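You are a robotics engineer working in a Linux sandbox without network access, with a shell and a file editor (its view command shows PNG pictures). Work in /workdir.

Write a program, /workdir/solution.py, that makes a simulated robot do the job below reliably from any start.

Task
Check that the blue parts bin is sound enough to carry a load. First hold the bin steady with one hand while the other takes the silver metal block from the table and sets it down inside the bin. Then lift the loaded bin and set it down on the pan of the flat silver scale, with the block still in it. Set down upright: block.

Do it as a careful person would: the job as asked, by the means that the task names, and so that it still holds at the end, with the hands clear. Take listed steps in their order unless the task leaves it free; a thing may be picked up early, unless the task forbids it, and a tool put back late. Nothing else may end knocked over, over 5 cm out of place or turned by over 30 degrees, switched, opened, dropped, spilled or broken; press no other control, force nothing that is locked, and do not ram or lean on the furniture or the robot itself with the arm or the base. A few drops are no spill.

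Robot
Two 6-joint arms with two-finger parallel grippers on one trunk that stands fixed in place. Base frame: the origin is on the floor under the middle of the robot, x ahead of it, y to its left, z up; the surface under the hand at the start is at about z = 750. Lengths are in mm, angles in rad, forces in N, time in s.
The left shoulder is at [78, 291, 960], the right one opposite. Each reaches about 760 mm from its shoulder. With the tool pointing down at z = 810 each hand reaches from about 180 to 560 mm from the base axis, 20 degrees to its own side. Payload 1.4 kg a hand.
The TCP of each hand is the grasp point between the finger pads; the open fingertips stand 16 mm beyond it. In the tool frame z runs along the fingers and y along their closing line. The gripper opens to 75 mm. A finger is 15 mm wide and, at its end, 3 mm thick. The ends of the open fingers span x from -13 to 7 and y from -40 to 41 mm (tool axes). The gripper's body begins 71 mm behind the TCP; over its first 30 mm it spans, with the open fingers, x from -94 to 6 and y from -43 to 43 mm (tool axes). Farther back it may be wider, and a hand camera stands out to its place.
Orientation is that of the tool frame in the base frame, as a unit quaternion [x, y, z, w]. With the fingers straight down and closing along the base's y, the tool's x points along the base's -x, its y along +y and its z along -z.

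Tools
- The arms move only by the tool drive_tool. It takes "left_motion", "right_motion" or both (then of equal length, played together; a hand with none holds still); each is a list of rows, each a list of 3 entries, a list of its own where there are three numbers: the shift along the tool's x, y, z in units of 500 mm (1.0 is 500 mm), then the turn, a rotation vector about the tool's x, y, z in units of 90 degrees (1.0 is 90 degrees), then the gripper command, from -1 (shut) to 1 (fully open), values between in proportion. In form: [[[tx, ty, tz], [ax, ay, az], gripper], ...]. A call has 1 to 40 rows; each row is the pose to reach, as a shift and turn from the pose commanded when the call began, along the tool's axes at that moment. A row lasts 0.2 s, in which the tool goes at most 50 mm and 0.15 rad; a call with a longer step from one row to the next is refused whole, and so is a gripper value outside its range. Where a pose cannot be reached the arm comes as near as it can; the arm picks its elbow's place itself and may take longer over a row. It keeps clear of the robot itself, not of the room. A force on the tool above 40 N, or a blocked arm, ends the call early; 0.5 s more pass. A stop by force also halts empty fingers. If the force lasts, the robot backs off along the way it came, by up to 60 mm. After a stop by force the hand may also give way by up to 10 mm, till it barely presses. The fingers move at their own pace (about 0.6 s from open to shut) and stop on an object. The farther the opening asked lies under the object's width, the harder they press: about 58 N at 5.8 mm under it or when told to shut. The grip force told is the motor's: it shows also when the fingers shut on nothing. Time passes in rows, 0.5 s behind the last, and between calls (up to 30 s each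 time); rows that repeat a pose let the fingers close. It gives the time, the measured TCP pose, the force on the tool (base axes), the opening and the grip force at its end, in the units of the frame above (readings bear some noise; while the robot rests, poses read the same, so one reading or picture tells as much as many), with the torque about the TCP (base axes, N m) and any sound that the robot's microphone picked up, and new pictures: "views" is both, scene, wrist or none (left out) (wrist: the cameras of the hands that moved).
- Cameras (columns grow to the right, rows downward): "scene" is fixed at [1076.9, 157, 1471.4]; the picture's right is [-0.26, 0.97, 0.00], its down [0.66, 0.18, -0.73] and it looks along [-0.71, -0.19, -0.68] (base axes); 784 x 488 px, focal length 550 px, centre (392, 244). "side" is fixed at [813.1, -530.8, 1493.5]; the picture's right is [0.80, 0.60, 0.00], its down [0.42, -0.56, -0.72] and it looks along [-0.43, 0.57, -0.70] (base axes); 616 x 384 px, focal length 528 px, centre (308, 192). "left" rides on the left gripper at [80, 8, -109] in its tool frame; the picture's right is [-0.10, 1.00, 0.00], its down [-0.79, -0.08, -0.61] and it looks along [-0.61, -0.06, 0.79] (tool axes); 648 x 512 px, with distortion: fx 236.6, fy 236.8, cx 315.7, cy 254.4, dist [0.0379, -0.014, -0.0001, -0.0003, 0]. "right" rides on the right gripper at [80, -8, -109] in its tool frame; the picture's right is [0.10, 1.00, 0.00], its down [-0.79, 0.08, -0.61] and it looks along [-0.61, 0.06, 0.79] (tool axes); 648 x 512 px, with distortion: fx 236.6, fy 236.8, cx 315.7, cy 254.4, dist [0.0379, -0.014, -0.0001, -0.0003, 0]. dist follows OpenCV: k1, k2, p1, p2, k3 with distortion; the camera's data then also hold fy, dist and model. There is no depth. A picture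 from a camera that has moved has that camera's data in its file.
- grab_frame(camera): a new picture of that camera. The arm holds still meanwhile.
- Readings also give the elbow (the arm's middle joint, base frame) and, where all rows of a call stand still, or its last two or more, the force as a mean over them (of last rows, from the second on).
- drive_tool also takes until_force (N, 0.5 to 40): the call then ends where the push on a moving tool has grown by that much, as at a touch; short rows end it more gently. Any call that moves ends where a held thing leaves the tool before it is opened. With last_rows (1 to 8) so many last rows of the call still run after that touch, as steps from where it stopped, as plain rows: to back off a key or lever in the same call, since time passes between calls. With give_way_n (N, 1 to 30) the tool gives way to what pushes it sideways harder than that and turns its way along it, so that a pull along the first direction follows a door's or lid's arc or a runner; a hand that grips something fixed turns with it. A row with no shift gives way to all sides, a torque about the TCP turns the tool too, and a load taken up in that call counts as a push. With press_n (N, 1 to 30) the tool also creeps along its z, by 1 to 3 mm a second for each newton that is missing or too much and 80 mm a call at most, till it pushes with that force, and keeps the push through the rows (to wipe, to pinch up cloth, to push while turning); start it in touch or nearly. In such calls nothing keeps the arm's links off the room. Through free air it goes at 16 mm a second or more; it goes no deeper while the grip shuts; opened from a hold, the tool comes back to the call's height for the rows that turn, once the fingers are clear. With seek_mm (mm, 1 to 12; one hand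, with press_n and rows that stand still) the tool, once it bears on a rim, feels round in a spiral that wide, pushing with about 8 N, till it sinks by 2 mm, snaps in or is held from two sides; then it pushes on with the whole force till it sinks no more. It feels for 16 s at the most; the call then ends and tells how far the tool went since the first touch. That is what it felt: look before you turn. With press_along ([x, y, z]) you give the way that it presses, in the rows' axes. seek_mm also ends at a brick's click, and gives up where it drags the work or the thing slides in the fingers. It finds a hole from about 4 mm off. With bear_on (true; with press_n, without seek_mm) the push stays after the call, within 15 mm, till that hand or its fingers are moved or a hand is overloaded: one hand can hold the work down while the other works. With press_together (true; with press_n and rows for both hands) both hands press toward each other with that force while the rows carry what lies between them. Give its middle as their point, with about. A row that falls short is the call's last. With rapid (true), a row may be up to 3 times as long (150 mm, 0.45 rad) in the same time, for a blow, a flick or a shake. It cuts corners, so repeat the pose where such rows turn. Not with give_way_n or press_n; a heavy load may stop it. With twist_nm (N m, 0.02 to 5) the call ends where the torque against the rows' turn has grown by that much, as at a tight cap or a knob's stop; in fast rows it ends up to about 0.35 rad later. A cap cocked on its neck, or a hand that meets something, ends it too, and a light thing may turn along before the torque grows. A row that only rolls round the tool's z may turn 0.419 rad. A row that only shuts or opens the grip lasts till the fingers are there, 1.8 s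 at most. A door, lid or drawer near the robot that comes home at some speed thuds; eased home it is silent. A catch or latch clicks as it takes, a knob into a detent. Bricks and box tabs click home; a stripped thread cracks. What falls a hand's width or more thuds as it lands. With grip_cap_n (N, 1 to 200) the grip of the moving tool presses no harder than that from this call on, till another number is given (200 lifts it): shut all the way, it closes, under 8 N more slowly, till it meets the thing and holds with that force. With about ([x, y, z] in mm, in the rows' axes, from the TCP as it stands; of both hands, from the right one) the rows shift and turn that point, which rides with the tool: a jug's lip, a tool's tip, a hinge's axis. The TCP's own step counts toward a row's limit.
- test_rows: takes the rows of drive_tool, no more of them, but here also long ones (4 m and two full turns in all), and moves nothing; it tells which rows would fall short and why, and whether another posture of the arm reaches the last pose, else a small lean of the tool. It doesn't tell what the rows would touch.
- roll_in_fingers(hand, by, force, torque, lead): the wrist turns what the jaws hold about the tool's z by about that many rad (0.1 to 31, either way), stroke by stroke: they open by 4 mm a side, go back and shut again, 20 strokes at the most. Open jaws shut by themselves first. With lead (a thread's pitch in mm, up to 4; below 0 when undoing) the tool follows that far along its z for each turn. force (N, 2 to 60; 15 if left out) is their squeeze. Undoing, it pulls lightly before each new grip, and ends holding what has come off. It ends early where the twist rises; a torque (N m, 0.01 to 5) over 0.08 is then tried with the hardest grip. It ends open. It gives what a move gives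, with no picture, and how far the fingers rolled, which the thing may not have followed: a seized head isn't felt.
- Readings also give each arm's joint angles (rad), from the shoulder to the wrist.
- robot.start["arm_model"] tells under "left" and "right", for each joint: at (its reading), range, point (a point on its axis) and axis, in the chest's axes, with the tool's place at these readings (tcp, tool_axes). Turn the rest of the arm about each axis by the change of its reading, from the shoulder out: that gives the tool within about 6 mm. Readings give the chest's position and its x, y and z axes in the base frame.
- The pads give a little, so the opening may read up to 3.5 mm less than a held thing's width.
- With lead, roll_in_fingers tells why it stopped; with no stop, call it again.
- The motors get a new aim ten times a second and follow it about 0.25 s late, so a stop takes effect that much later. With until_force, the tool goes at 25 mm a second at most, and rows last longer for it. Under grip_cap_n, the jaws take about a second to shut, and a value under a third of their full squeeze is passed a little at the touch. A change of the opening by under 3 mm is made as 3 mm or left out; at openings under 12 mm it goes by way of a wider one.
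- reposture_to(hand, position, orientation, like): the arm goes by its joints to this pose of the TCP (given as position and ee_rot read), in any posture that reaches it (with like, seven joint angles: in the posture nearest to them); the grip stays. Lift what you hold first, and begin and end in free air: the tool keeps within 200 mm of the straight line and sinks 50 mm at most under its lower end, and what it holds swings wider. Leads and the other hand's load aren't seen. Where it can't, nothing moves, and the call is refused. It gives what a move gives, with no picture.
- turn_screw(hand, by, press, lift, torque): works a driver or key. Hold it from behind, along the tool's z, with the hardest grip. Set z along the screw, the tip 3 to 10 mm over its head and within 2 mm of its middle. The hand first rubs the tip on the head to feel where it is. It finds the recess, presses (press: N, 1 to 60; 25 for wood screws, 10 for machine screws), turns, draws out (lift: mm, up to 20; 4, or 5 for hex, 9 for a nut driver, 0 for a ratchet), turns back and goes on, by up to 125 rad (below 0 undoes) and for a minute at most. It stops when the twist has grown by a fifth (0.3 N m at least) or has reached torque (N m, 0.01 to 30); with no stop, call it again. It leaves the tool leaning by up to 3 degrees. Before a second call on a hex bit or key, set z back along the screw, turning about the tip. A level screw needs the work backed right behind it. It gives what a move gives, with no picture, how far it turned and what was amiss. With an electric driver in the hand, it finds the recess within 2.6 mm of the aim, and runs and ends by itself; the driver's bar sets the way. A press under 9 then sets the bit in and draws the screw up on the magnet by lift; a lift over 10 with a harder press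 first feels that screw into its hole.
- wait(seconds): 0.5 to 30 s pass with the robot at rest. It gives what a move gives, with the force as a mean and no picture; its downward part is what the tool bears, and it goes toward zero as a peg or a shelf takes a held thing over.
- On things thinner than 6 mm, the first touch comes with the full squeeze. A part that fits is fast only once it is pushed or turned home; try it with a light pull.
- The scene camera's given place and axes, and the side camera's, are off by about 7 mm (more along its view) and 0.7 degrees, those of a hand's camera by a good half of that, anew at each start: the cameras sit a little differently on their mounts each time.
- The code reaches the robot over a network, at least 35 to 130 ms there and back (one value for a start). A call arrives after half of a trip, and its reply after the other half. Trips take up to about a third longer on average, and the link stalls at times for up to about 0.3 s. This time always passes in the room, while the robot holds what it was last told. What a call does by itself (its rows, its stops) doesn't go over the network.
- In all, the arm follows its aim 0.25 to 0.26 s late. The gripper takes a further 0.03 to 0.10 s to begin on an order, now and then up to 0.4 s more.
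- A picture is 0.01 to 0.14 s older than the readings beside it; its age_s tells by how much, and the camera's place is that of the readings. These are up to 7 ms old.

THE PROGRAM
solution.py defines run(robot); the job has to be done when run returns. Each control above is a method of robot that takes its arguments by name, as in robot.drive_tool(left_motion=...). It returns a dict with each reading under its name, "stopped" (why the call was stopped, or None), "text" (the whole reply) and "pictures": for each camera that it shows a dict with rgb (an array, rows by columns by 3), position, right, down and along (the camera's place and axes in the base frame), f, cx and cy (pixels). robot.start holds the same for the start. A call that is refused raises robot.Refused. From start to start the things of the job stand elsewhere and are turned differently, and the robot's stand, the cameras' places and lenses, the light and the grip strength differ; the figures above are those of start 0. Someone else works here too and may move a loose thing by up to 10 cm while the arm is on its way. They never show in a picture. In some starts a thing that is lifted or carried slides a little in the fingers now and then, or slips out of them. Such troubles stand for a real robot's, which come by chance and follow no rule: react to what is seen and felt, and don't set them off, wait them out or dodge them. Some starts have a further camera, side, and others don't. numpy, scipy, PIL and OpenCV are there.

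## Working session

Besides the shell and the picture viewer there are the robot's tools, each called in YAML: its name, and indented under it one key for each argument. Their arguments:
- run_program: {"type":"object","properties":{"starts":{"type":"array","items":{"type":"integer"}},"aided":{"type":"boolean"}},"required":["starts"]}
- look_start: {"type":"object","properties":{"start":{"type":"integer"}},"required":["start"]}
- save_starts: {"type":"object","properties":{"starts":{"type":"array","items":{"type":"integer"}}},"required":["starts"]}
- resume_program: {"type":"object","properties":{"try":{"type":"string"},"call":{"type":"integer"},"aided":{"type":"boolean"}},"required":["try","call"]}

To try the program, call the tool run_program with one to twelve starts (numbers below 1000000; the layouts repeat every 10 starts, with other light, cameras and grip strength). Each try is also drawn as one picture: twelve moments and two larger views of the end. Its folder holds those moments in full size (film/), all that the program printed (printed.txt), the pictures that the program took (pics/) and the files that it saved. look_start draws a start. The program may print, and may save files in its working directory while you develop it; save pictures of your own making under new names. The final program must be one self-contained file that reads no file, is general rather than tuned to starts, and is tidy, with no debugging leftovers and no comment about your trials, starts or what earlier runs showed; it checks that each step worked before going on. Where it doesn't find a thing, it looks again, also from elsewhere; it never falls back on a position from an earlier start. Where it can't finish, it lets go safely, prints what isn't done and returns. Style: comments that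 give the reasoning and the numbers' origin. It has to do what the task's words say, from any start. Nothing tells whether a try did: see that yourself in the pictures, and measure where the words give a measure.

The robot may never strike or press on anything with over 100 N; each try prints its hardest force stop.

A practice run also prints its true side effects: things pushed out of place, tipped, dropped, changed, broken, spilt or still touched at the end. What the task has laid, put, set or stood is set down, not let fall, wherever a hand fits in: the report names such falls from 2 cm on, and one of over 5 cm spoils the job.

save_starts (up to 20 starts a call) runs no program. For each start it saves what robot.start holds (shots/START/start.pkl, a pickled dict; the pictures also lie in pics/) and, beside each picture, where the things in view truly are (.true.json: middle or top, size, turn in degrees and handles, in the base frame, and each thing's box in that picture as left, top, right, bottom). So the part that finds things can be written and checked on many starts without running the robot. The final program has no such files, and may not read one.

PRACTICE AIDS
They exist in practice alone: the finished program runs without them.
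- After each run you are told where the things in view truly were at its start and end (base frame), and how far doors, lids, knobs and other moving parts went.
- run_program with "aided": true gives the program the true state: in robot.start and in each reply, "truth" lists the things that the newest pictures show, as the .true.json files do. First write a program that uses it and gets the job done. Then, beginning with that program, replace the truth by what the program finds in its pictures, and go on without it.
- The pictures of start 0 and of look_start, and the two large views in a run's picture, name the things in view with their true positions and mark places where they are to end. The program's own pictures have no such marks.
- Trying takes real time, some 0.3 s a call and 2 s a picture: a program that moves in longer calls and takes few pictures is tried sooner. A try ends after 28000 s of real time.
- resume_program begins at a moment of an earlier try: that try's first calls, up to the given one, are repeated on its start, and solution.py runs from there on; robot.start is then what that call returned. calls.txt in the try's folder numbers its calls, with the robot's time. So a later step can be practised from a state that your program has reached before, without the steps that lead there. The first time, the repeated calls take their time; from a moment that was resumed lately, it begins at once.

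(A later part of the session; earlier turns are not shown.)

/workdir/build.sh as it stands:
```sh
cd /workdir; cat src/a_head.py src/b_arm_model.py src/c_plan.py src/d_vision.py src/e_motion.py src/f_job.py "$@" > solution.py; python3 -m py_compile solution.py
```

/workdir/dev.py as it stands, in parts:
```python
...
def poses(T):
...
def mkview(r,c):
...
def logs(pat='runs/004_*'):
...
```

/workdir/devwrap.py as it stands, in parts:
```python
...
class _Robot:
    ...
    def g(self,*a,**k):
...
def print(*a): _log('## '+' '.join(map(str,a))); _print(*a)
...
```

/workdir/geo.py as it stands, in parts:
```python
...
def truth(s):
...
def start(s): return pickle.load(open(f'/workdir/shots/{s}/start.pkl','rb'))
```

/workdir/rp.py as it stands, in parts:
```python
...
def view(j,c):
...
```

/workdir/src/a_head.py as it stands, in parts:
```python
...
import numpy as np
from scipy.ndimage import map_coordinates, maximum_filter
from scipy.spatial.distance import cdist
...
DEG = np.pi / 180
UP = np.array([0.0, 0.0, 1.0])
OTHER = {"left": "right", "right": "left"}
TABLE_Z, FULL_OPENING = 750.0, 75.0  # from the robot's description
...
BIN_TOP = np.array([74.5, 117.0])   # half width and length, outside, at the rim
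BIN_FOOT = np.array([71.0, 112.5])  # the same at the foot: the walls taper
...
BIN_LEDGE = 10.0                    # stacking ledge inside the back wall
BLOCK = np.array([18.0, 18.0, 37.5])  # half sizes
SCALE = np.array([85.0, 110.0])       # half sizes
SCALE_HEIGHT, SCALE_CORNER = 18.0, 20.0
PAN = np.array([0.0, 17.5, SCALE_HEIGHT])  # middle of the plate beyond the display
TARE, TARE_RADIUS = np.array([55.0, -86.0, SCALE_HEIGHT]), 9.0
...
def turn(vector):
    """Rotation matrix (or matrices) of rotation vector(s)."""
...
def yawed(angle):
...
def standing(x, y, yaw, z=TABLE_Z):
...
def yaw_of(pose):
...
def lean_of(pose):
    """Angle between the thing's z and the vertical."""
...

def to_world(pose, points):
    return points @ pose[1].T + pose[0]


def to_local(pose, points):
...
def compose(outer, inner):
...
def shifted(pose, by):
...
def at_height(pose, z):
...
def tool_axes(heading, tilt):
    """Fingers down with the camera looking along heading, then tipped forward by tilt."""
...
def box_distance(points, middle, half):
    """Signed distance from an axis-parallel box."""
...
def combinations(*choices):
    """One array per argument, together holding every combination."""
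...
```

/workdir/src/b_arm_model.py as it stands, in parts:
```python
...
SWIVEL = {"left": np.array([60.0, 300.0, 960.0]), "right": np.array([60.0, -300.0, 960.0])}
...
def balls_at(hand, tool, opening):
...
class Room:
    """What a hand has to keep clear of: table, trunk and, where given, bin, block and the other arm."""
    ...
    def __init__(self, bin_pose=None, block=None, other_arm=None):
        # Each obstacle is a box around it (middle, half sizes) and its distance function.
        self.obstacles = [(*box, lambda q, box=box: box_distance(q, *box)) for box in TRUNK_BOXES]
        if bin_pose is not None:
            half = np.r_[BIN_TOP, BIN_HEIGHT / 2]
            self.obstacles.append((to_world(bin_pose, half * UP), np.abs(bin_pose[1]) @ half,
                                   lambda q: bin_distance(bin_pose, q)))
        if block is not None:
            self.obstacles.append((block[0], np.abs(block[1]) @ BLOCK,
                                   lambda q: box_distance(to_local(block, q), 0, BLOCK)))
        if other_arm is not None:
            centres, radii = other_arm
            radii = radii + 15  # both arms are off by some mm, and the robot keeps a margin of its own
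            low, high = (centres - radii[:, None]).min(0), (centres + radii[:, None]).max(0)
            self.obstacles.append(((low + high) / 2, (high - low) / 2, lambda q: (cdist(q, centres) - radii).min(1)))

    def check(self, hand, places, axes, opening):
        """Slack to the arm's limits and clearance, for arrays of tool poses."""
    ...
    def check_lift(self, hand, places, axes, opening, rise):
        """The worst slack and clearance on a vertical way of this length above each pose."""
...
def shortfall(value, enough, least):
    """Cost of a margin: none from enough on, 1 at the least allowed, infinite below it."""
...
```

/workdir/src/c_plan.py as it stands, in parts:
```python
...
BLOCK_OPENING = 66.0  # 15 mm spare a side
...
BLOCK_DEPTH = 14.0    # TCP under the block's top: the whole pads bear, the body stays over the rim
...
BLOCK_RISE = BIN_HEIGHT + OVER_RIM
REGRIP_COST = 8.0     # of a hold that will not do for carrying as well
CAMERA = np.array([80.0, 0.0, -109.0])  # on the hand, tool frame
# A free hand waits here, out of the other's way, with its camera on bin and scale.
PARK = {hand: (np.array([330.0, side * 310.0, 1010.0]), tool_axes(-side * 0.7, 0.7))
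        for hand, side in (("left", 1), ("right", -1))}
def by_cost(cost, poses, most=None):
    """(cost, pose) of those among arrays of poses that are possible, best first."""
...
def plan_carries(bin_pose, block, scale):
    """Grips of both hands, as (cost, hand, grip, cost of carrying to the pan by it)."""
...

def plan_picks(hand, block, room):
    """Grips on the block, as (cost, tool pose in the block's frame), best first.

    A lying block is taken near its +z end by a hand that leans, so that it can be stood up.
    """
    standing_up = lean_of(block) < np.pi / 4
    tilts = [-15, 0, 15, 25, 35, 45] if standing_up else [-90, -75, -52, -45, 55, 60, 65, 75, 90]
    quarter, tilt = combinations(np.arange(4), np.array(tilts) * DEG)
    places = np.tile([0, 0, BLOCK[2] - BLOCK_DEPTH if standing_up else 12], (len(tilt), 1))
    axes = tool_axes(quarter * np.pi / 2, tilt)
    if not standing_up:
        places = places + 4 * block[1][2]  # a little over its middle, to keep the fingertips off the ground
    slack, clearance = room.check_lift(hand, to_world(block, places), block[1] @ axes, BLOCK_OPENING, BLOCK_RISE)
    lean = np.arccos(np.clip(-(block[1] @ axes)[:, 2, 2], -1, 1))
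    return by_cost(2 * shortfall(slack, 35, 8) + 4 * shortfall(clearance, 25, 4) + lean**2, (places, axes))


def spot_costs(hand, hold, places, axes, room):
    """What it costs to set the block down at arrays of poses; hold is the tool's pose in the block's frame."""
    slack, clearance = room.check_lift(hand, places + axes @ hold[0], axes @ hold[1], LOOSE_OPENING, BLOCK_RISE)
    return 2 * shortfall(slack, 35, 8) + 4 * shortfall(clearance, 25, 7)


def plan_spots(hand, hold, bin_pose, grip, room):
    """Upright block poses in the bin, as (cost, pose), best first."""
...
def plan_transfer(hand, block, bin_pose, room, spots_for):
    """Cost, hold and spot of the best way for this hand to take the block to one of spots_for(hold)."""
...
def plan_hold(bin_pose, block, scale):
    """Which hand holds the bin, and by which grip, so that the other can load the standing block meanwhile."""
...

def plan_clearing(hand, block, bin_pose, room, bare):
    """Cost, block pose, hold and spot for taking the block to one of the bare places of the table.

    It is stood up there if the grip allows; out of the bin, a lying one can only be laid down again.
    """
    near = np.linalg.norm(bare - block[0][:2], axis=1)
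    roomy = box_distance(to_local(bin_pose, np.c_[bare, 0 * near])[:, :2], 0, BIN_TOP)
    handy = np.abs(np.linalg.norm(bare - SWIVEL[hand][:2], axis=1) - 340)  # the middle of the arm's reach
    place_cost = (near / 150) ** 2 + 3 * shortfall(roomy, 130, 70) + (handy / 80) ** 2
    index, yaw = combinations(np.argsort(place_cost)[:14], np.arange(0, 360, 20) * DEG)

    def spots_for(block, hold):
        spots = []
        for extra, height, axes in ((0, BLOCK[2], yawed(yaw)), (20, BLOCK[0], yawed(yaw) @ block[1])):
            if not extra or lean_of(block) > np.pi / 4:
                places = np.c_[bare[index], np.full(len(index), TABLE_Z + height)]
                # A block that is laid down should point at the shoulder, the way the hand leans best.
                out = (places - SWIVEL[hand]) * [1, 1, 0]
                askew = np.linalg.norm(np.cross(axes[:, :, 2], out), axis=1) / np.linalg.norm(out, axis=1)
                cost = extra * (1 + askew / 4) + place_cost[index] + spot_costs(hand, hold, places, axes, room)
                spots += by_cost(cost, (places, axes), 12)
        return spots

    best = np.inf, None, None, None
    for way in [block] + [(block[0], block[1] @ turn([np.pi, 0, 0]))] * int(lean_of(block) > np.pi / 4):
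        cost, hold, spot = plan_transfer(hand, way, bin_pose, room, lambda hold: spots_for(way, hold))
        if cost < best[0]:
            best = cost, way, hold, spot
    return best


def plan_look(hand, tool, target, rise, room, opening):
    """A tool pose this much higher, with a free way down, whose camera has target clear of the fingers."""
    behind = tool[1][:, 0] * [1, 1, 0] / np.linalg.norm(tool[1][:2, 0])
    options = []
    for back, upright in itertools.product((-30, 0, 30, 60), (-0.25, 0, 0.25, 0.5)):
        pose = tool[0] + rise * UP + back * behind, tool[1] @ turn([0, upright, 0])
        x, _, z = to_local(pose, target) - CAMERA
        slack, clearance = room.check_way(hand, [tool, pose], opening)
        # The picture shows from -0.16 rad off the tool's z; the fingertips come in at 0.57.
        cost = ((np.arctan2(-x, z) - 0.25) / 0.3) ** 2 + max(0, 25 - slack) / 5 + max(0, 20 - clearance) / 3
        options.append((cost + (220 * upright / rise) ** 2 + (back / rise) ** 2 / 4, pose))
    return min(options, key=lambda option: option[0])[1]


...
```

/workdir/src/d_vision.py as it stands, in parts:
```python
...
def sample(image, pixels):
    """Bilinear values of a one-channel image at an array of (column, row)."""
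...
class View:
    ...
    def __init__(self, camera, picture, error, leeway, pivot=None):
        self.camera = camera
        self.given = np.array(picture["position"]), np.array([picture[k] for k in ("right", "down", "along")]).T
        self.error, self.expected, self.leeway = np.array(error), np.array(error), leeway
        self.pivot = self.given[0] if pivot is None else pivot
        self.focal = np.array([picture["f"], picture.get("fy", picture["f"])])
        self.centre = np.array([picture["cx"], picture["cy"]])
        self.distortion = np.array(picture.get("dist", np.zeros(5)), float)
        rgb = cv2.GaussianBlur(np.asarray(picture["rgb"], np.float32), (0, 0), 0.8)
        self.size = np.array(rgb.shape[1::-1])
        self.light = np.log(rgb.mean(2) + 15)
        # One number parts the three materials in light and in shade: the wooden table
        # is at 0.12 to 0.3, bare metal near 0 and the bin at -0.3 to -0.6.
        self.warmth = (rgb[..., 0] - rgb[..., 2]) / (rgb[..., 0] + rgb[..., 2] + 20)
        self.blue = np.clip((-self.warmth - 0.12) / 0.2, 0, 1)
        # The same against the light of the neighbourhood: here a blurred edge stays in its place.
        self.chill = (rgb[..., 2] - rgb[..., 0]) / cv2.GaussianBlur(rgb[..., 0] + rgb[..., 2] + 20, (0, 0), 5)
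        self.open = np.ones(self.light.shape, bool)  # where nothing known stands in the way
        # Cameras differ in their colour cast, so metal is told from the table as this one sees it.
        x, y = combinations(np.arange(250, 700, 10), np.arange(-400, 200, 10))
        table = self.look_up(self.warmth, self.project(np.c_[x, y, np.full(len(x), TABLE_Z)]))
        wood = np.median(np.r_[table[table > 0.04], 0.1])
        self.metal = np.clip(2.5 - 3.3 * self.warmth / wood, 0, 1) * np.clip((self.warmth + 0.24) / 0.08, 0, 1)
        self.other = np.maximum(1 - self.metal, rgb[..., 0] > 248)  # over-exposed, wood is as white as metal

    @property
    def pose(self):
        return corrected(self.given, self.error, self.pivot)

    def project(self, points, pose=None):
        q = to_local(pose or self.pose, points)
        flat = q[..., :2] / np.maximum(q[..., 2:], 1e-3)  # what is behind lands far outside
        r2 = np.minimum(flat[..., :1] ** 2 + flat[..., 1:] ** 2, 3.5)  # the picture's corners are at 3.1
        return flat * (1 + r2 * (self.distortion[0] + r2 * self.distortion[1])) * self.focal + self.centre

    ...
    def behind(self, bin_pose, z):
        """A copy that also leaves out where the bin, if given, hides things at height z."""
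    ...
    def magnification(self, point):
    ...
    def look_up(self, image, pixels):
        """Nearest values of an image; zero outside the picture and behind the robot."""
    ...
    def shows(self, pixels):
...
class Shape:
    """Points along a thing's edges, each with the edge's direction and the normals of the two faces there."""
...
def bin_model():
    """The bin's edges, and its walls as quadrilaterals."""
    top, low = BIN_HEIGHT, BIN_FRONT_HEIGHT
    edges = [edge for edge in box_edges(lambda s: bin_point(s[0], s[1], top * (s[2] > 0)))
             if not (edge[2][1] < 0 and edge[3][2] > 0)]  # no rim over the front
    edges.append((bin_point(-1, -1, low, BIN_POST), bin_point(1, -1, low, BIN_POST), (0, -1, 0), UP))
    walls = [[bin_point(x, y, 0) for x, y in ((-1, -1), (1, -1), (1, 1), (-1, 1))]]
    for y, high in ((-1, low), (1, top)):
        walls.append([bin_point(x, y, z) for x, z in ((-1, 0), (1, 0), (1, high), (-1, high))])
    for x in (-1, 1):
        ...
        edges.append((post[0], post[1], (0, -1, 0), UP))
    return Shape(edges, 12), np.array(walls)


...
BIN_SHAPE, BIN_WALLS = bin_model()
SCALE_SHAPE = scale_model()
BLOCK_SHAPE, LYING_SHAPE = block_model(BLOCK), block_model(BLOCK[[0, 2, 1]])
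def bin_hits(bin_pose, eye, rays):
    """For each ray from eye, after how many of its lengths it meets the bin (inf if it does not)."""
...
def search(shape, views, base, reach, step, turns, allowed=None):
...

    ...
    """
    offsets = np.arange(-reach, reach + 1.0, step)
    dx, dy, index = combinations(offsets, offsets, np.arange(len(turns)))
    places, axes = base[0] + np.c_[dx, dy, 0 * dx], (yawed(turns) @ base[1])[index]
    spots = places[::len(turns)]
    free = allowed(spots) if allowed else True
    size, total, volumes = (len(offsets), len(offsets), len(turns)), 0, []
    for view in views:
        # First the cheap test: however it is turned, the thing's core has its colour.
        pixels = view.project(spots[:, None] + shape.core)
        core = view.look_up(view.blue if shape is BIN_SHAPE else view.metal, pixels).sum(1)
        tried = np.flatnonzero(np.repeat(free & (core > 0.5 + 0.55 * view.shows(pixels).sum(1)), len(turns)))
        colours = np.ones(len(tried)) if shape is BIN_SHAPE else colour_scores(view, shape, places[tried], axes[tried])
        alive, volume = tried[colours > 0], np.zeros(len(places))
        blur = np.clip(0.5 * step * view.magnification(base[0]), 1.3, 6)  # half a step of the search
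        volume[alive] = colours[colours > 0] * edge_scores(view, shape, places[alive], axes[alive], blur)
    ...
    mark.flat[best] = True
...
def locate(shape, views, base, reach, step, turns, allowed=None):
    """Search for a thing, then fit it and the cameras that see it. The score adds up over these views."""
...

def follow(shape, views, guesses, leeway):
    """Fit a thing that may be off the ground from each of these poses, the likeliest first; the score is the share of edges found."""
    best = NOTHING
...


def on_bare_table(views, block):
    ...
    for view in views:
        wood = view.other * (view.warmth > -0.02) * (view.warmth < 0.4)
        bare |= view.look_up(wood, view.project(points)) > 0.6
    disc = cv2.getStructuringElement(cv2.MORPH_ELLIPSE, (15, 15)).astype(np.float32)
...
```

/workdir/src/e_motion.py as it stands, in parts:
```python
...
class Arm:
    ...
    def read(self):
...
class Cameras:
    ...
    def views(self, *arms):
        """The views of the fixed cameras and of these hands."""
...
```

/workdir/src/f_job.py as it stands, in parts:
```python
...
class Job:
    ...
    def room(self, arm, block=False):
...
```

View /workdir/v/a.png

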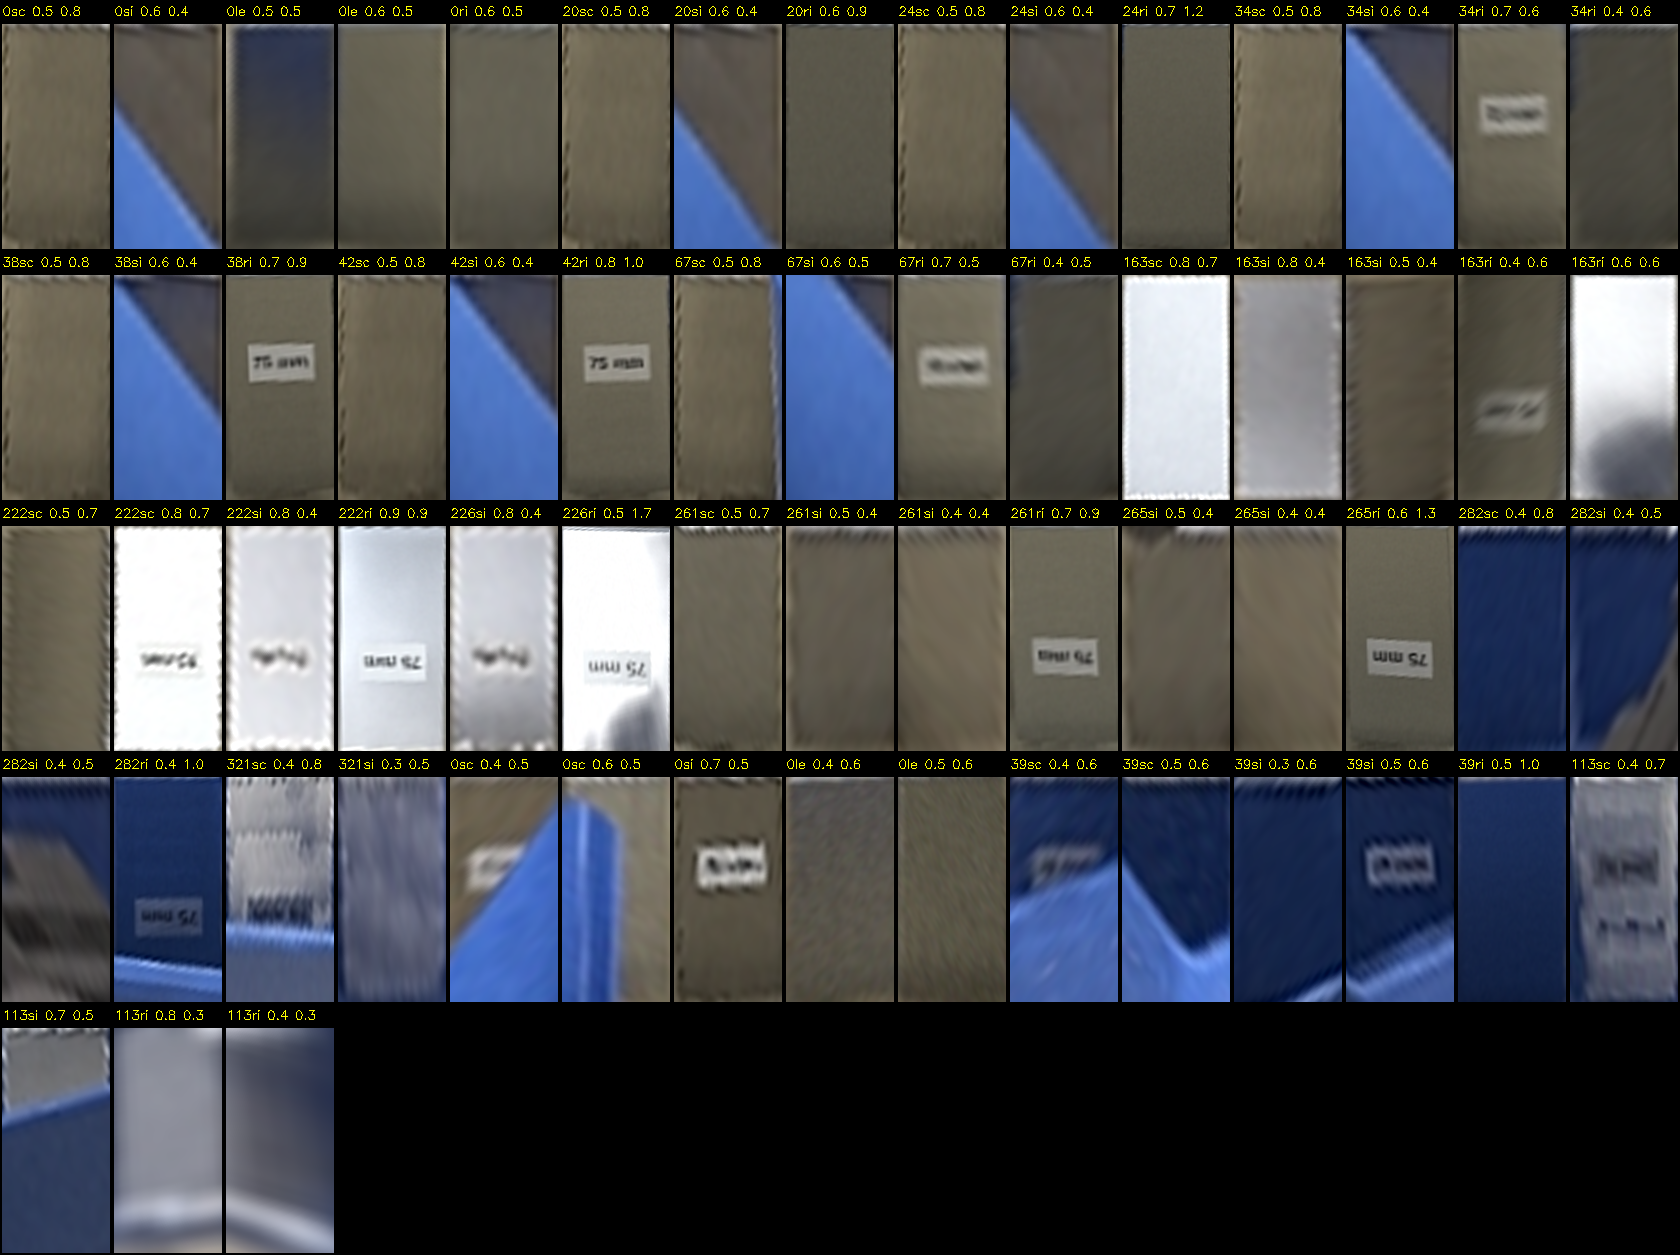

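```bash
cd /workdir && cat > t9.py <<'EOF'
from dev import *
def level(v):
    x, y = combinations(np.arange(250, 700, 10), np.arange(-400, 200, 10))
    px=v.project(np.c_[x, y, np.full(len(x), TABLE_Z)]); w=v.look_up(v.warmth,px); l=v.look_up(v.light,px)
    return np.median(l[w>.04]) if (w>.04).sum()>20 else None
out={}
def add(r,T,cams):
    B,K,S=poses(T)
    for c in cams:
        if c not in r['pictures']: continue
        v=mkview(r,c); L=level(v)
        if L is None: continue
        for name,shape,base,turns in(('block',BLOCK_SHAPE,K,[-10,0,10]),('scale',SCALE_SHAPE,S,[-5,0,5])):
            if name=='block' and abs(T['short test block']['centre'][2]-787)>2: continue
            f=locate(shape,[v],base,24,6,turns)
            if f.score>.5:
                w=f.views[0]; px=w.project(to_world(f.pose,shape.top)); s=w.shows(px)>0
                if s.sum()>3: out.setdefault((name,c in OTHER),[]).append(np.median(w.look_up(w.light,px)[s])-L)
        if 'jog box' in T and c not in OTHER:
            px=v.project(np.array(T['power switch']['centre'])+np.c_[np.random.randn(60,2)*12,np.zeros(60)]); s=v.shows(px)>0
            if s.sum()>20: out.setdefault(('jog',c),[]).append(np.median(v.look_up(v.light,px)[s])-L)
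for s in range(40):
    add(start(s),truth(s),('scene','side','left','right'))
for d,tag,h,r,T in logs():
    if 'parts scale pan' in T and h+'_opening' in r: 
        try: add(r,T,('left','right'))
        except KeyError: pass
for k,v in out.items(): print(k,len(v),np.percentile(v,[0,2,10,50,90,100]).round(2).tolist())
EOF
export OMP_NUM_THREADS=1 OPENBLAS_NUM_THREADS=1; time python3 t9.py
```

```text
('scale', False) 79 [-0.47, -0.4, -0.31, 0.03, 0.45, 0.67]
('jog', 'scene') 25 [-0.94, -0.91, -0.87, -0.76, -0.6, -0.53]
('block', False) 68 [-0.53, -0.39, -0.25, -0.0, 0.23, 0.32]
('jog', 'side') 32 [-0.9, -0.88, -0.83, -0.74, -0.34, 0.13]
('block', True) 120 [-0.37, -0.28, -0.18, 0.07, 0.32, 0.52]
('scale', True) 33 [-0.17, -0.16, -0.0, 0.18, 0.5, 0.57]
real	0m22.165s
user	0m17.721s
sys	0m2.557s
```

```bash
cd /workdir && cp -r src src_v1 && python3 - <<'EOF'
import re
p='src/a_head.py'; s=open(p).read()
s=s.replace('''BLOCK = np.array([18.0, 18.0, 37.5])  # half sizes
''','''BLOCK = np.array([18.0, 18.0, 37.5])  # half sizes
LABEL_RISE = 7.5                      # the label on one of its faces is this far above the middle
LABEL, LABEL_TEXT = np.array([11.0, 6.0]), np.array([9.0, 2.0])  # half sizes
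''')
s=s.replace('''import map_coordinates, maximum_filter''','''import map_coordinates, maximum_filter''')
open(p,'w').write(s)

p='src/d_vision.py'; s=open(p).read()
old=s[s.index("        # Cameras differ in their colour cast"):s.index("    @property\n    def pose(self):")]
new='''        # Cameras differ in colour cast and exposure, so metal is told from the table as this one sees it.
        x, y = combinations(np.arange(250, 700, 10), np.arange(-400, 200, 10))
        pixels = self.project(np.c_[x, y, np.full(len(x), TABLE_Z)])
        table = pixels[self.look_up(self.warmth, pixels) > 0.04]
        wood_warmth = np.median(np.r_[self.look_up(self.warmth, table), 0.1])
        wood_light = np.median(np.r_[self.look_up(self.light, table), 4.0])
        grey = np.clip(2.5 - 3.3 * self.warmth / wood_warmth, 0, 1) * np.clip((self.warmth + 0.24) / 0.08, 0, 1)
        # A metal top mirrors the ceiling: it has at least 0.6 of the table's light, dark plastic under 0.5.
        self.metal = grey * np.clip((self.light - wood_light + 0.7) / 0.2, 0, 1)
        self.other = np.maximum(1 - grey, rgb[..., 0] > 248)  # over-exposed, wood is as white as metal

'''
s=s.replace(old,new)
s=s.replace('''    return Shape(edges, 12), np.array(walls)
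''','''    shape = Shape(edges, 12)
    # In a search the white label on the front would pass for the table under its foot.
    shape.weights[(shape.points[:, 1] < 1 - BIN_FOOT[1]) & (shape.points[:, 2] < 1)] = 0
    return shape, np.array(walls)
''')
old=s[s.index("        # First the cheap test"):s.index("        colours = np.ones")]
new='''        # First the cheap test: however it is turned, the thing's core has its colour.
        # Near where it is expected, the core may as well be hidden.
        pixels = view.project(spots[:, None] + shape.core)
        core = view.look_up(view.blue if shape is BIN_SHAPE else view.metal, pixels).sum(1)
        likely = core >= 0.5 * ~expected + 0.55 * view.shows(pixels).sum(1)
        tried = np.flatnonzero(np.repeat(free & likely, len(turns)))
'''
s=s.replace(old,new)
s=s.replace('''    offsets = np.arange(-reach, reach + 1.0, step)
''','''    offsets = step * np.arange(-(reach // step), reach // step + 1.0)
''')
s=s.replace('''    free = allowed(spots) if allowed else True
''','''    free = allowed(spots) if allowed else True
    expected = np.linalg.norm(spots - base[0], axis=1) < 35
''')
s=s.replace('''def follow(shape, views, guesses, leeway):''','''def scale_uncovered(views, scale):
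    """The largest share of the scale's plate in place of which one of the views shows wood."""
    x, y = combinations(*(np.linspace(-half, half, 12) for half in SCALE - 12))
    plate = to_world(scale, np.c_[x, y, np.full(len(x), SCALE_HEIGHT)])
    return max(view.look_up(view.wood, view.project(plate)).mean() for view in views)


def face_sight(block, quarter, eye):
    """The frame of one of the block's long faces (which looks along -y), and how squarely it is seen from eye."""
    face = compose(block, standing(0, 0, quarter * np.pi / 2, 0))
    sight = to_local(face, eye) + [0, BLOCK[1], 0]
    return face, -sight[..., 1] / np.linalg.norm(sight, axis=-1)


def read_face(view, block, quarter):
    """How much of the variation on a long face a label explains: above zero towards +z, below towards -z.

    The label is a lighter or darker patch with a dark line of text. None where the face is not well seen.
    """
    face, squareness = face_sight(block, quarter, view.pose[0])
    detail = squareness * view.magnification(block[0])  # pixels per mm
    x, z = combinations(np.arange(-14.0, 15.0), np.arange(-21.0, 22.0))
    pixels = view.project(to_world(face, np.c_[x, np.full(len(x), -BLOCK[1]), z]))
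    if squareness < 0.35 or detail < 0.2 or view.shows(pixels).mean() < 0.95:
        return None
    light, plain = sample(view.light, pixels), [np.ones(len(x)), x, z, z**2]

    def regress(columns):
        weights = np.linalg.lstsq(np.transpose(columns), light, rcond=None)[0]
        return weights, np.mean((light - weights @ columns) ** 2)

    def patch(half, middle):  # as blurred as in the picture
        return np.prod([1 + np.tanh((h - np.abs(q)) * detail) for h, q in zip(half, (x, z - middle))], axis=0) / 4

    variation, scores = regress(plain)[1], [0.0]
    for end, off in itertools.product((1, -1), (-3, -1.5, 0, 1.5, 3)):  # the pose may be off by some mm
        weights, rest = regress(plain + [patch(half, end * LABEL_RISE + off) for half in (LABEL, LABEL_TEXT)])
        if weights[-1] < 0:
            scores.append(end * (variation - rest) / (variation + 0.015**2))  # 0.015: the pictures' grain
    return max(scores, key=abs)


def follow(shape, views, guesses, leeway):''')
s=s.replace('''        wood = view.other * (view.warmth > -0.02) * (view.warmth < 0.4)
        bare |= view.look_up(wood, view.project(points)) > 0.6''','''        bare |= view.look_up(view.other * (view.warmth > -0.02) * (view.warmth < 0.4), view.project(points)) > 0.6''')
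s=s.replace('''        self.other = np.maximum(1 - grey''','''        self.wood = self.warmth > 0.7 * wood_warmth
        self.other = np.maximum(1 - grey''')
open(p,'w').write(s)
EOF
cat > t10.py <<'EOF'
from dev import *
res=[]; ims=[]
def rect(v,block,k,res=2):
    z,x=np.mgrid[37.5:-37.5:-1/res,-18:18:1/res]
    pts=np.stack([x,-18+0*x,z],-1)@yawed(k*np.pi/2).T
    px=v.project(to_world(block,pts)).astype(np.float32)
    return cv2.remap(v.rgb[...,::-1],px[...,0],px[...,1],cv2.INTER_CUBIC)
unc=[]
def add(r,T,cams,tag):
    B,K,S=poses(T); K=at_height(K,T['short test block']['centre'][2]+.5)
    for c in cams:
        if c not in r['pictures']: continue
        v=mkview(r,c).behind(B,K[0][2])
        if c not in OTHER:
            f=locate(SCALE_SHAPE,[v.behind(B,768)],S,20,10,[0])
            if f.score: unc.append([scale_uncovered(f.views,shifted(f.pose,np.array([d*.7,d*.7,0]))) for d in (0,10,20,30,50)])
        if K[0][2]>795: continue
        f=locate(BLOCK_SHAPE,[v],K,24,6,[-10,0,10])
        if f.score>.5:
            for k in range(4):
                s=read_face(f.views[0],f.pose,k)
                if s is not None: res.append((k,s,c,tag,rect(f.views[0],f.pose,k)))
for s in range(40): add(start(s),truth(s),('scene','side','left','right'),s)
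for d,tag,h,r,T in logs():
    if 'parts scale pan' in T and h+'_opening' in r: 
        try: add(r,T,('left','right'),d+tag)
        except KeyError: pass
for k in range(4): print(k,np.round(sorted(s for q,s,*_ in res if q==k),2).tolist())
print(np.percentile(unc,[0,10,50,90,98,100],axis=0).round(3).tolist())
EOF
export OMP_NUM_THREADS=1 OPENBLAS_NUM_THREADS=1; time python3 t10.py
```

```text
0 [0.83, 0.85, 0.85, 0.88, 0.89, 0.9, 0.9, 0.9, 0.9, 0.91, 0.91, 0.91, 0.91, 0.92, 0.92, 0.92, 0.93, 0.93, 0.93, 0.93, 0.93, 0.93, 0.94, 0.94, 0.94, 0.94, 0.94, 0.94, 0.94, 0.94, 0.95, 0.96, 0.96, 0.96]
1 [-0.18, -0.12, -0.08, -0.08, -0.07, -0.07, -0.06, -0.05, -0.05, -0.04, -0.04, -0.03, -0.03, -0.02, -0.02, -0.02, -0.02, -0.02, -0.01, -0.01, -0.01, -0.01, -0.01, -0.01, -0.0, -0.0, 0.0, 0.0, 0.01, 0.01, 0.04, 0.04, 0.06, 0.06, 0.11, 0.15, 0.21]
2 [-0.17, -0.16, -0.15, -0.14, -0.1, -0.1, -0.08, -0.08, -0.08, -0.07, -0.06, -0.05, -0.04, -0.04, -0.03, -0.03, -0.03, -0.03, -0.02, -0.02, -0.02, -0.02, -0.01, -0.01, -0.01, -0.01, -0.0, -0.0, -0.0, 0.0, 0.01, 0.01, 0.02, 0.02, 0.03, 0.03, 0.04, 0.07]
3 [-0.13, -0.13, -0.11, -0.1, -0.09, -0.09, -0.09, -0.09, -0.08, -0.08, -0.07, -0.07, -0.06, -0.06, -0.06, -0.06, -0.06, -0.06, -0.06, -0.06, -0.05, -0.05, -0.05, -0.04, -0.04, -0.04, -0.04, -0.04, -0.04, -0.03, -0.03, -0.03, -0.03, -0.03, -0.02, -0.02, -0.02, -0.01, -0.01, -0.01, -0.01, -0.01, -0.01, -0.01, -0.0, -0.0, -0.0, 0.03, 0.03, 0.04, 0.04, 0.04, 0.09]
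[[0.0, 0.0, 0.0, 0.0, 0.0], [0.0, 0.0, 0.033, 0.062, 0.103], [0.0, 0.0, 0.083, 0.146, 0.236], [0.0, 0.007, 0.083, 0.167, 0.257], [0.0, 0.007, 0.146, 0.167, 0.306], [0.007, 0.007, 0.16, 0.167, 0.306]]
real	0m24.218s
user	0m20.001s
sys	0m2.016s
```

```bash
cd /workdir && python3 - <<'EOF'
p='src/c_plan.py'; s=open(p).read()
old=s[s.index("def plan_picks"):s.index("def spot_costs")]
new='''def plan_picks(hand, block, room):
    """Grips on the block, as (cost, tool pose in the block's frame), best first.

    One that lies or stands on its head is taken by a hand that leans so far that it can give it a quarter turn.
    """
    slants = np.array([45, 52, 58, 65, 90, 115, 122, 128, 135])
    tilts = np.array([-15, 0, 15, 25, 35, 45]) if is_upright(block) else np.r_[slants, -slants]
    quarter, tilt = combinations(np.arange(4), tilts * DEG)
    axes = tool_axes(quarter * np.pi / 2, tilt)
    # The TCP is off the middle towards the hand; across by 4 mm, to keep the fingertips off the ground.
    places = -np.sign(axes[:, :, 2].round(6)) * ([0, 0, BLOCK[2] - BLOCK_DEPTH] if is_upright(block) else [4, 4, 12])
    slack, clearance = room.check_lift(hand, to_world(block, places), block[1] @ axes, BLOCK_OPENING, BLOCK_RISE)
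    lean = np.arccos(np.clip(-(block[1] @ axes)[:, 2, 2], -1, 1))
    return by_cost(2 * shortfall(slack, 35, 8) + 4 * shortfall(clearance, 25, 4) + lean**2, (places, axes))


'''
s=s.replace(old,new)
old=s[s.index("def plan_clearing"):s.index("def plan_look")]
new='''def plan_clearing(hand, block, bin_pose, room, bare):
    """Cost, hold and spot for taking the block to one of the bare places of the table.

    It is stood up there if one grip can do that; else it is laid down with
    its top towards the shoulder, the way from which it is easiest to stand up.
    """
    near = np.linalg.norm(bare - block[0][:2], axis=1)
    roomy = box_distance(to_local(bin_pose, np.c_[bare, 0 * near])[:, :2], 0, BIN_TOP)
    handy = np.abs(np.linalg.norm(bare - SWIVEL[hand][:2], axis=1) - 340)  # the middle of the arm's reach
    place_cost = (near / 150) ** 2 + 3 * shortfall(roomy, 130, 70) + (handy / 80) ** 2
    index, yaw = combinations(np.argsort(place_cost)[:14], np.arange(0, 360, 20) * DEG)
    out = bare[index] - SWIVEL[hand][:2]
    second_grip = 20 + 5 * np.cos(yaw - np.arctan2(out[:, 1], out[:, 0]))

    def spots_for(hold):
        ways = [(0, BLOCK[2], np.eye(3))]
        if not is_upright(block):
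            up = -np.sign(hold[1][:, 2].round(6)) * [1, 1, 0]  # lying, the face towards the hand is up
            ways.append((second_grip, BLOCK[0], np.array([UP, np.cross(up, UP), up])))
        spots = []
        for extra, height, axes in ways:
            poses = np.c_[bare[index], np.full(len(index), TABLE_Z + height)], yawed(yaw) @ axes
            spots += by_cost(extra + place_cost[index] + spot_costs(hand, hold, *poses, room), poses, 12)
        return sorted(spots, key=lambda spot: spot[0])

    return plan_transfer(hand, block, bin_pose, room, spots_for)


def plan_view(hand, target, side, room):
    """Tool poses, as (cost, pose), whose camera sees target as nearly from the direction side as can be."""
    heading, tilt, aside, distance = combinations(np.arange(-150, 151, 30) * DEG, np.arange(-0.6, 1.0, 0.3),
                                                  [-0.6, 0.0, 0.6], [190.0, 250.0, 330.0])
    axes = tool_axes(heading, tilt)
    sight = np.einsum("nij,nj->ni", axes, np.c_[np.full(len(aside), -np.tan(BEST_SIGHT)), aside, np.ones(len(aside))])
    sight /= np.linalg.norm(sight, axis=1, keepdims=True)
    places = target - distance[:, None] * sight - axes @ CAMERA
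    slack, clearance = room.check(hand, places, axes, FULL_OPENING)
    cost = 6 * (1 + sight @ side) + (distance / 400) ** 2 + shortfall(slack, 35, 10) + shortfall(clearance, 30, 20)
    cost += shortfall(places[:, 2] - TABLE_Z, 150, 120)  # over whatever else lies about
    if room.bin_pose is not None:
        cost[np.isfinite(bin_hits(room.bin_pose, target, -sight))] = np.inf
    return by_cost(cost, (places, axes), 10)


'''
s=s.replace(old,new)
s=s.replace('''        # The picture shows from -0.16 rad off the tool's z; the fingertips come in at 0.57.
        cost = ((np.arctan2(-x, z) - 0.25) / 0.3) ** 2''','''        cost = ((np.arctan2(-x, z) - BEST_SIGHT) / 0.3) ** 2''')
s=s.replace('''CAMERA = np.array([80.0, 0.0, -109.0])  # on the hand, tool frame
''','''CAMERA = np.array([80.0, 0.0, -109.0])  # on the hand, tool frame
BEST_SIGHT = 0.25     # off the tool's z: the picture begins at -0.16 rad, the fingertips come in at 0.57
''')
open(p,'w').write(s)
p='src/a_head.py'; s=open(p).read()
s=s.replace('''def to_world(pose''','''def is_upright(pose):
    return lean_of(pose) < np.pi / 4


def is_lying(pose):
    return abs(lean_of(pose) - np.pi / 2) < np.pi / 4


def to_world(pose''')
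open(p,'w').write(s)
p='src/b_arm_model.py'; s=open(p).read()
s=s.replace('''        # Each obstacle is a box''','''        self.bin_pose = bin_pose
        # Each obstacle is a box''')
open(p,'w').write(s)
EOF
cat tplan.py; cat > t11.py <<'EOF'
from dev import *
B,K,S=poses(truth(7))
def P(p): return f"({p[0].round()} y{np.degrees(yaw_of(p)):.0f})"
print(P(B),P(K),P(S))
for cost,hand,grip,carry in sorted(plan_carries(B,K,S),key=lambda o:o[0]+min(o[3],8))[:12]:
    print(hand,round(cost,1),round(carry,1),grip[0],grip[1][:,2])
for h in OTHER:
    print(h,[(round(c,1),g[1][:,2].round(1).tolist()) for c,g in plan_picks(h,K,Room(B))])
print(plan_hold(B,K,S))
EOF
export OMP_NUM_THREADS=1 OPENBLAS_NUM_THREADS=1; time python3 t11.py; ls shots/7/pics
```

```text
from dev import *
tl=lambda R:round(np.degrees(np.arccos(-R[2,2])))
def show(name,B,K,S):
    t=time.time(); c,h,g=plan_hold(B,K,S)
    if h is None: return f'{name} none carry {min([9e9]+[a[0]+a[3] for a in plan_carries(B,K,S)]):.1f} {time.time()-t:.1f}s'
    gc,G=plan_goal(h,g,B,S); room=Room(B,other_arm=balls_at(h,compose(B,g),3))
    lc,hold,spot=plan_loading(OTHER[h],K,B,g,room)
    tp=compose(K,hold); ts=compose(spot,hold); tg=compose(G,g)
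    return ' '.join(map(str,(name,'%.1f'%c,h,g[0][:2],tl(g[1]),'goal %.1f'%gc,(to_local(S,G[0])-PAN)[:2],'swing',round(np.degrees(turn_vector(G[1]@B[1].T)[2])),'tare',tare_clearance(S,G[0][None],G[1][None]),'slack',posture(h,tg[0][None]+45*UP,tg[1][None])[0],
      '| load %.1f'%lc,tl(hold[1]),to_local(B,spot[0])[:2],'pick',np.ravel(room.check_lift(OTHER[h],tp[0][None],tp[1][None],66,147)),'spot',np.ravel(room.check_lift(OTHER[h],ts[0][None],ts[1][None],52,143)),'%.1fs'%(time.time()-t))))
if __name__=='__main__':
    print([posture(h,PARK[h][0][None],PARK[h][1][None])[0] for h in OTHER])
    for s in range(10): print(show(s,*poses(truth(s))))
    print([ (np.round(p[0][:2]).tolist(),round(np.degrees(yaw_of(p)))) for p in poses(truth(7))])
([440. -71. 750.] y-97) ([ 486. -202.  788.] y49) ([560. 180. 750.] y-90)
left 0.3 0.1 [-72.3 -18.  101. ] [ 0.   0.6 -0.8]
left 0.2 0.3 [-72.3  -0.  101. ] [ 0.   0.6 -0.8]
left 0.5 0.1 [-72.3 -18.  101. ] [ 0.   0.7 -0.7]
left 0.5 0.1 [ 72.3 -18.  101. ] [ 0.   0.7 -0.7]
left 0.6 0.1 [-72.3  -0.  101. ] [ 0.   0.7 -0.7]
left 0.6 0.1 [ 72.3 -18.  101. ] [ 0.   0.8 -0.6]
left 0.6 0.1 [-72.3 -18.  101. ] [ 0.   0.8 -0.6]
left 0.7 0.1 [ 72.3  -0.  101. ] [ 0.   0.7 -0.7]
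left 0.6 0.1 [-72.3 -30.  101. ] [ 0.   0.6 -0.8]
left 0.7 0.1 [ 72.3 -18.  101. ] [ 0.   0.8 -0.5]
left 0.7 0.1 [-72.3 -18.  101. ] [ 0.   0.8 -0.5]
left 0.8 0.1 [-72.3 -30.  101. ] [ 0.   0.7 -0.7]
left []
right [(np.float64(2.4), [0.7, 0.0, -0.7])]
(inf, None, None)
000_left.json
000_left.png
000_left.true.json
000_right.json
000_right.png
000_right.true.json
000_scene.json
000_scene.png
000_scene.true.json
000_side.json
000_side.png
000_side.true.json
real	0m2.366s
user	0m2.072s
sys	0m0.264s
```

```bash
cd /workdir && python3 mont.py v/a.png 2 784 shots/7/pics/000_scene.png shots/7/pics/000_side.png; cat > t11.py <<'EOF'
from dev import *
B,K,S=poses(truth(7))
tilts=np.array([-15,0,15,25,35,45,55,60])
quarter,tilt=combinations(np.arange(4),tilts*DEG)
axes=tool_axes(quarter*np.pi/2,tilt); places=np.tile([0,0,23.5],(len(tilt),1))
sl,cl=Room(B).check_lift('right',to_world(K,places),K[1]@axes,66,149)
cl2=Room(B).check('right',to_world(K,places),K[1]@axes,66)[1]
for a in zip(quarter*90+49,np.degrees(tilt).round(),sl.round(),cl.round(),cl2.round()):
    if a[2]>-20: print(*a)
print(to_local(B,K[0]))
c,hold=plan_picks('right',K,Room(B))[0]
for cost,hand,grip,carry in sorted(plan_carries(B,K,S),key=lambda o:o[0]+min(o[3],8))[:8]:
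    room=Room(B,other_arm=balls_at(hand,compose(B,grip),3))
    print(grip[0],[round(c,1) for c,_ in plan_picks('right',K,room)],[round(c,1) for c,_ in plan_spots('right',hold,B,grip,room)][:3],[round(c,1) for c,_ in plan_spots('right',hold,B,grip,Room(B))][:3])
EOF
export OMP_NUM_THREADS=1 OPENBLAS_NUM_THREADS=1; time python3 t11.py
```

```text
49 15.0 35.0 -4.0 -4.0
49 25.0 62.0 -9.0 -9.0
49 35.0 89.0 1.0 1.0
49 45.0 111.0 11.0 11.0
49 55.0 95.0 16.0 16.0
49 60.0 88.0 16.0 16.0
139 -15.0 2.0 -16.0 -16.0
139 0.0 -7.0 30.0 -9.0
319 0.0 -9.0 30.0 6.0
319 15.0 27.0 -3.0 -3.0
319 25.0 46.0 -9.0 -9.0
319 35.0 65.0 -12.0 -12.0
319 45.0 84.0 -14.0 -14.0
319 55.0 77.0 -12.0 -12.0
319 60.0 67.0 -10.0 -10.0
[124.4  61.6  37.5]
[-72.3 -18.  101. ] [np.float64(2.4)] [] [np.float64(0.2), np.float64(0.8), np.float64(1.2)]
[-72.3  -0.  101. ] [np.float64(2.4)] [] [np.float64(0.3), np.float64(0.9), np.float64(1.3)]
[-72.3 -18.  101. ] [np.float64(2.4)] [] [np.float64(0.2), np.float64(0.8), np.float64(1.2)]
[ 72.3 -18.  101. ] [] [] [np.float64(0.2), np.float64(0.8), np.float64(1.2)]
[-72.3  -0.  101. ] [np.float64(2.4)] [] [np.float64(0.3), np.float64(0.9), np.float64(1.3)]
[ 72.3 -18.  101. ] [np.float64(3.6)] [] [np.float64(0.2), np.float64(0.8), np.float64(1.2)]
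[-72.3 -18.  101. ] [np.float64(2.4)] [] [np.float64(0.2), np.float64(0.8), np.float64(1.2)]
[ 72.3  -0.  101. ] [] [] [np.float64(0.3), np.float64(0.9), np.float64(1.3)]
real	0m1.261s
user	0m1.075s
sys	0m0.174s
```

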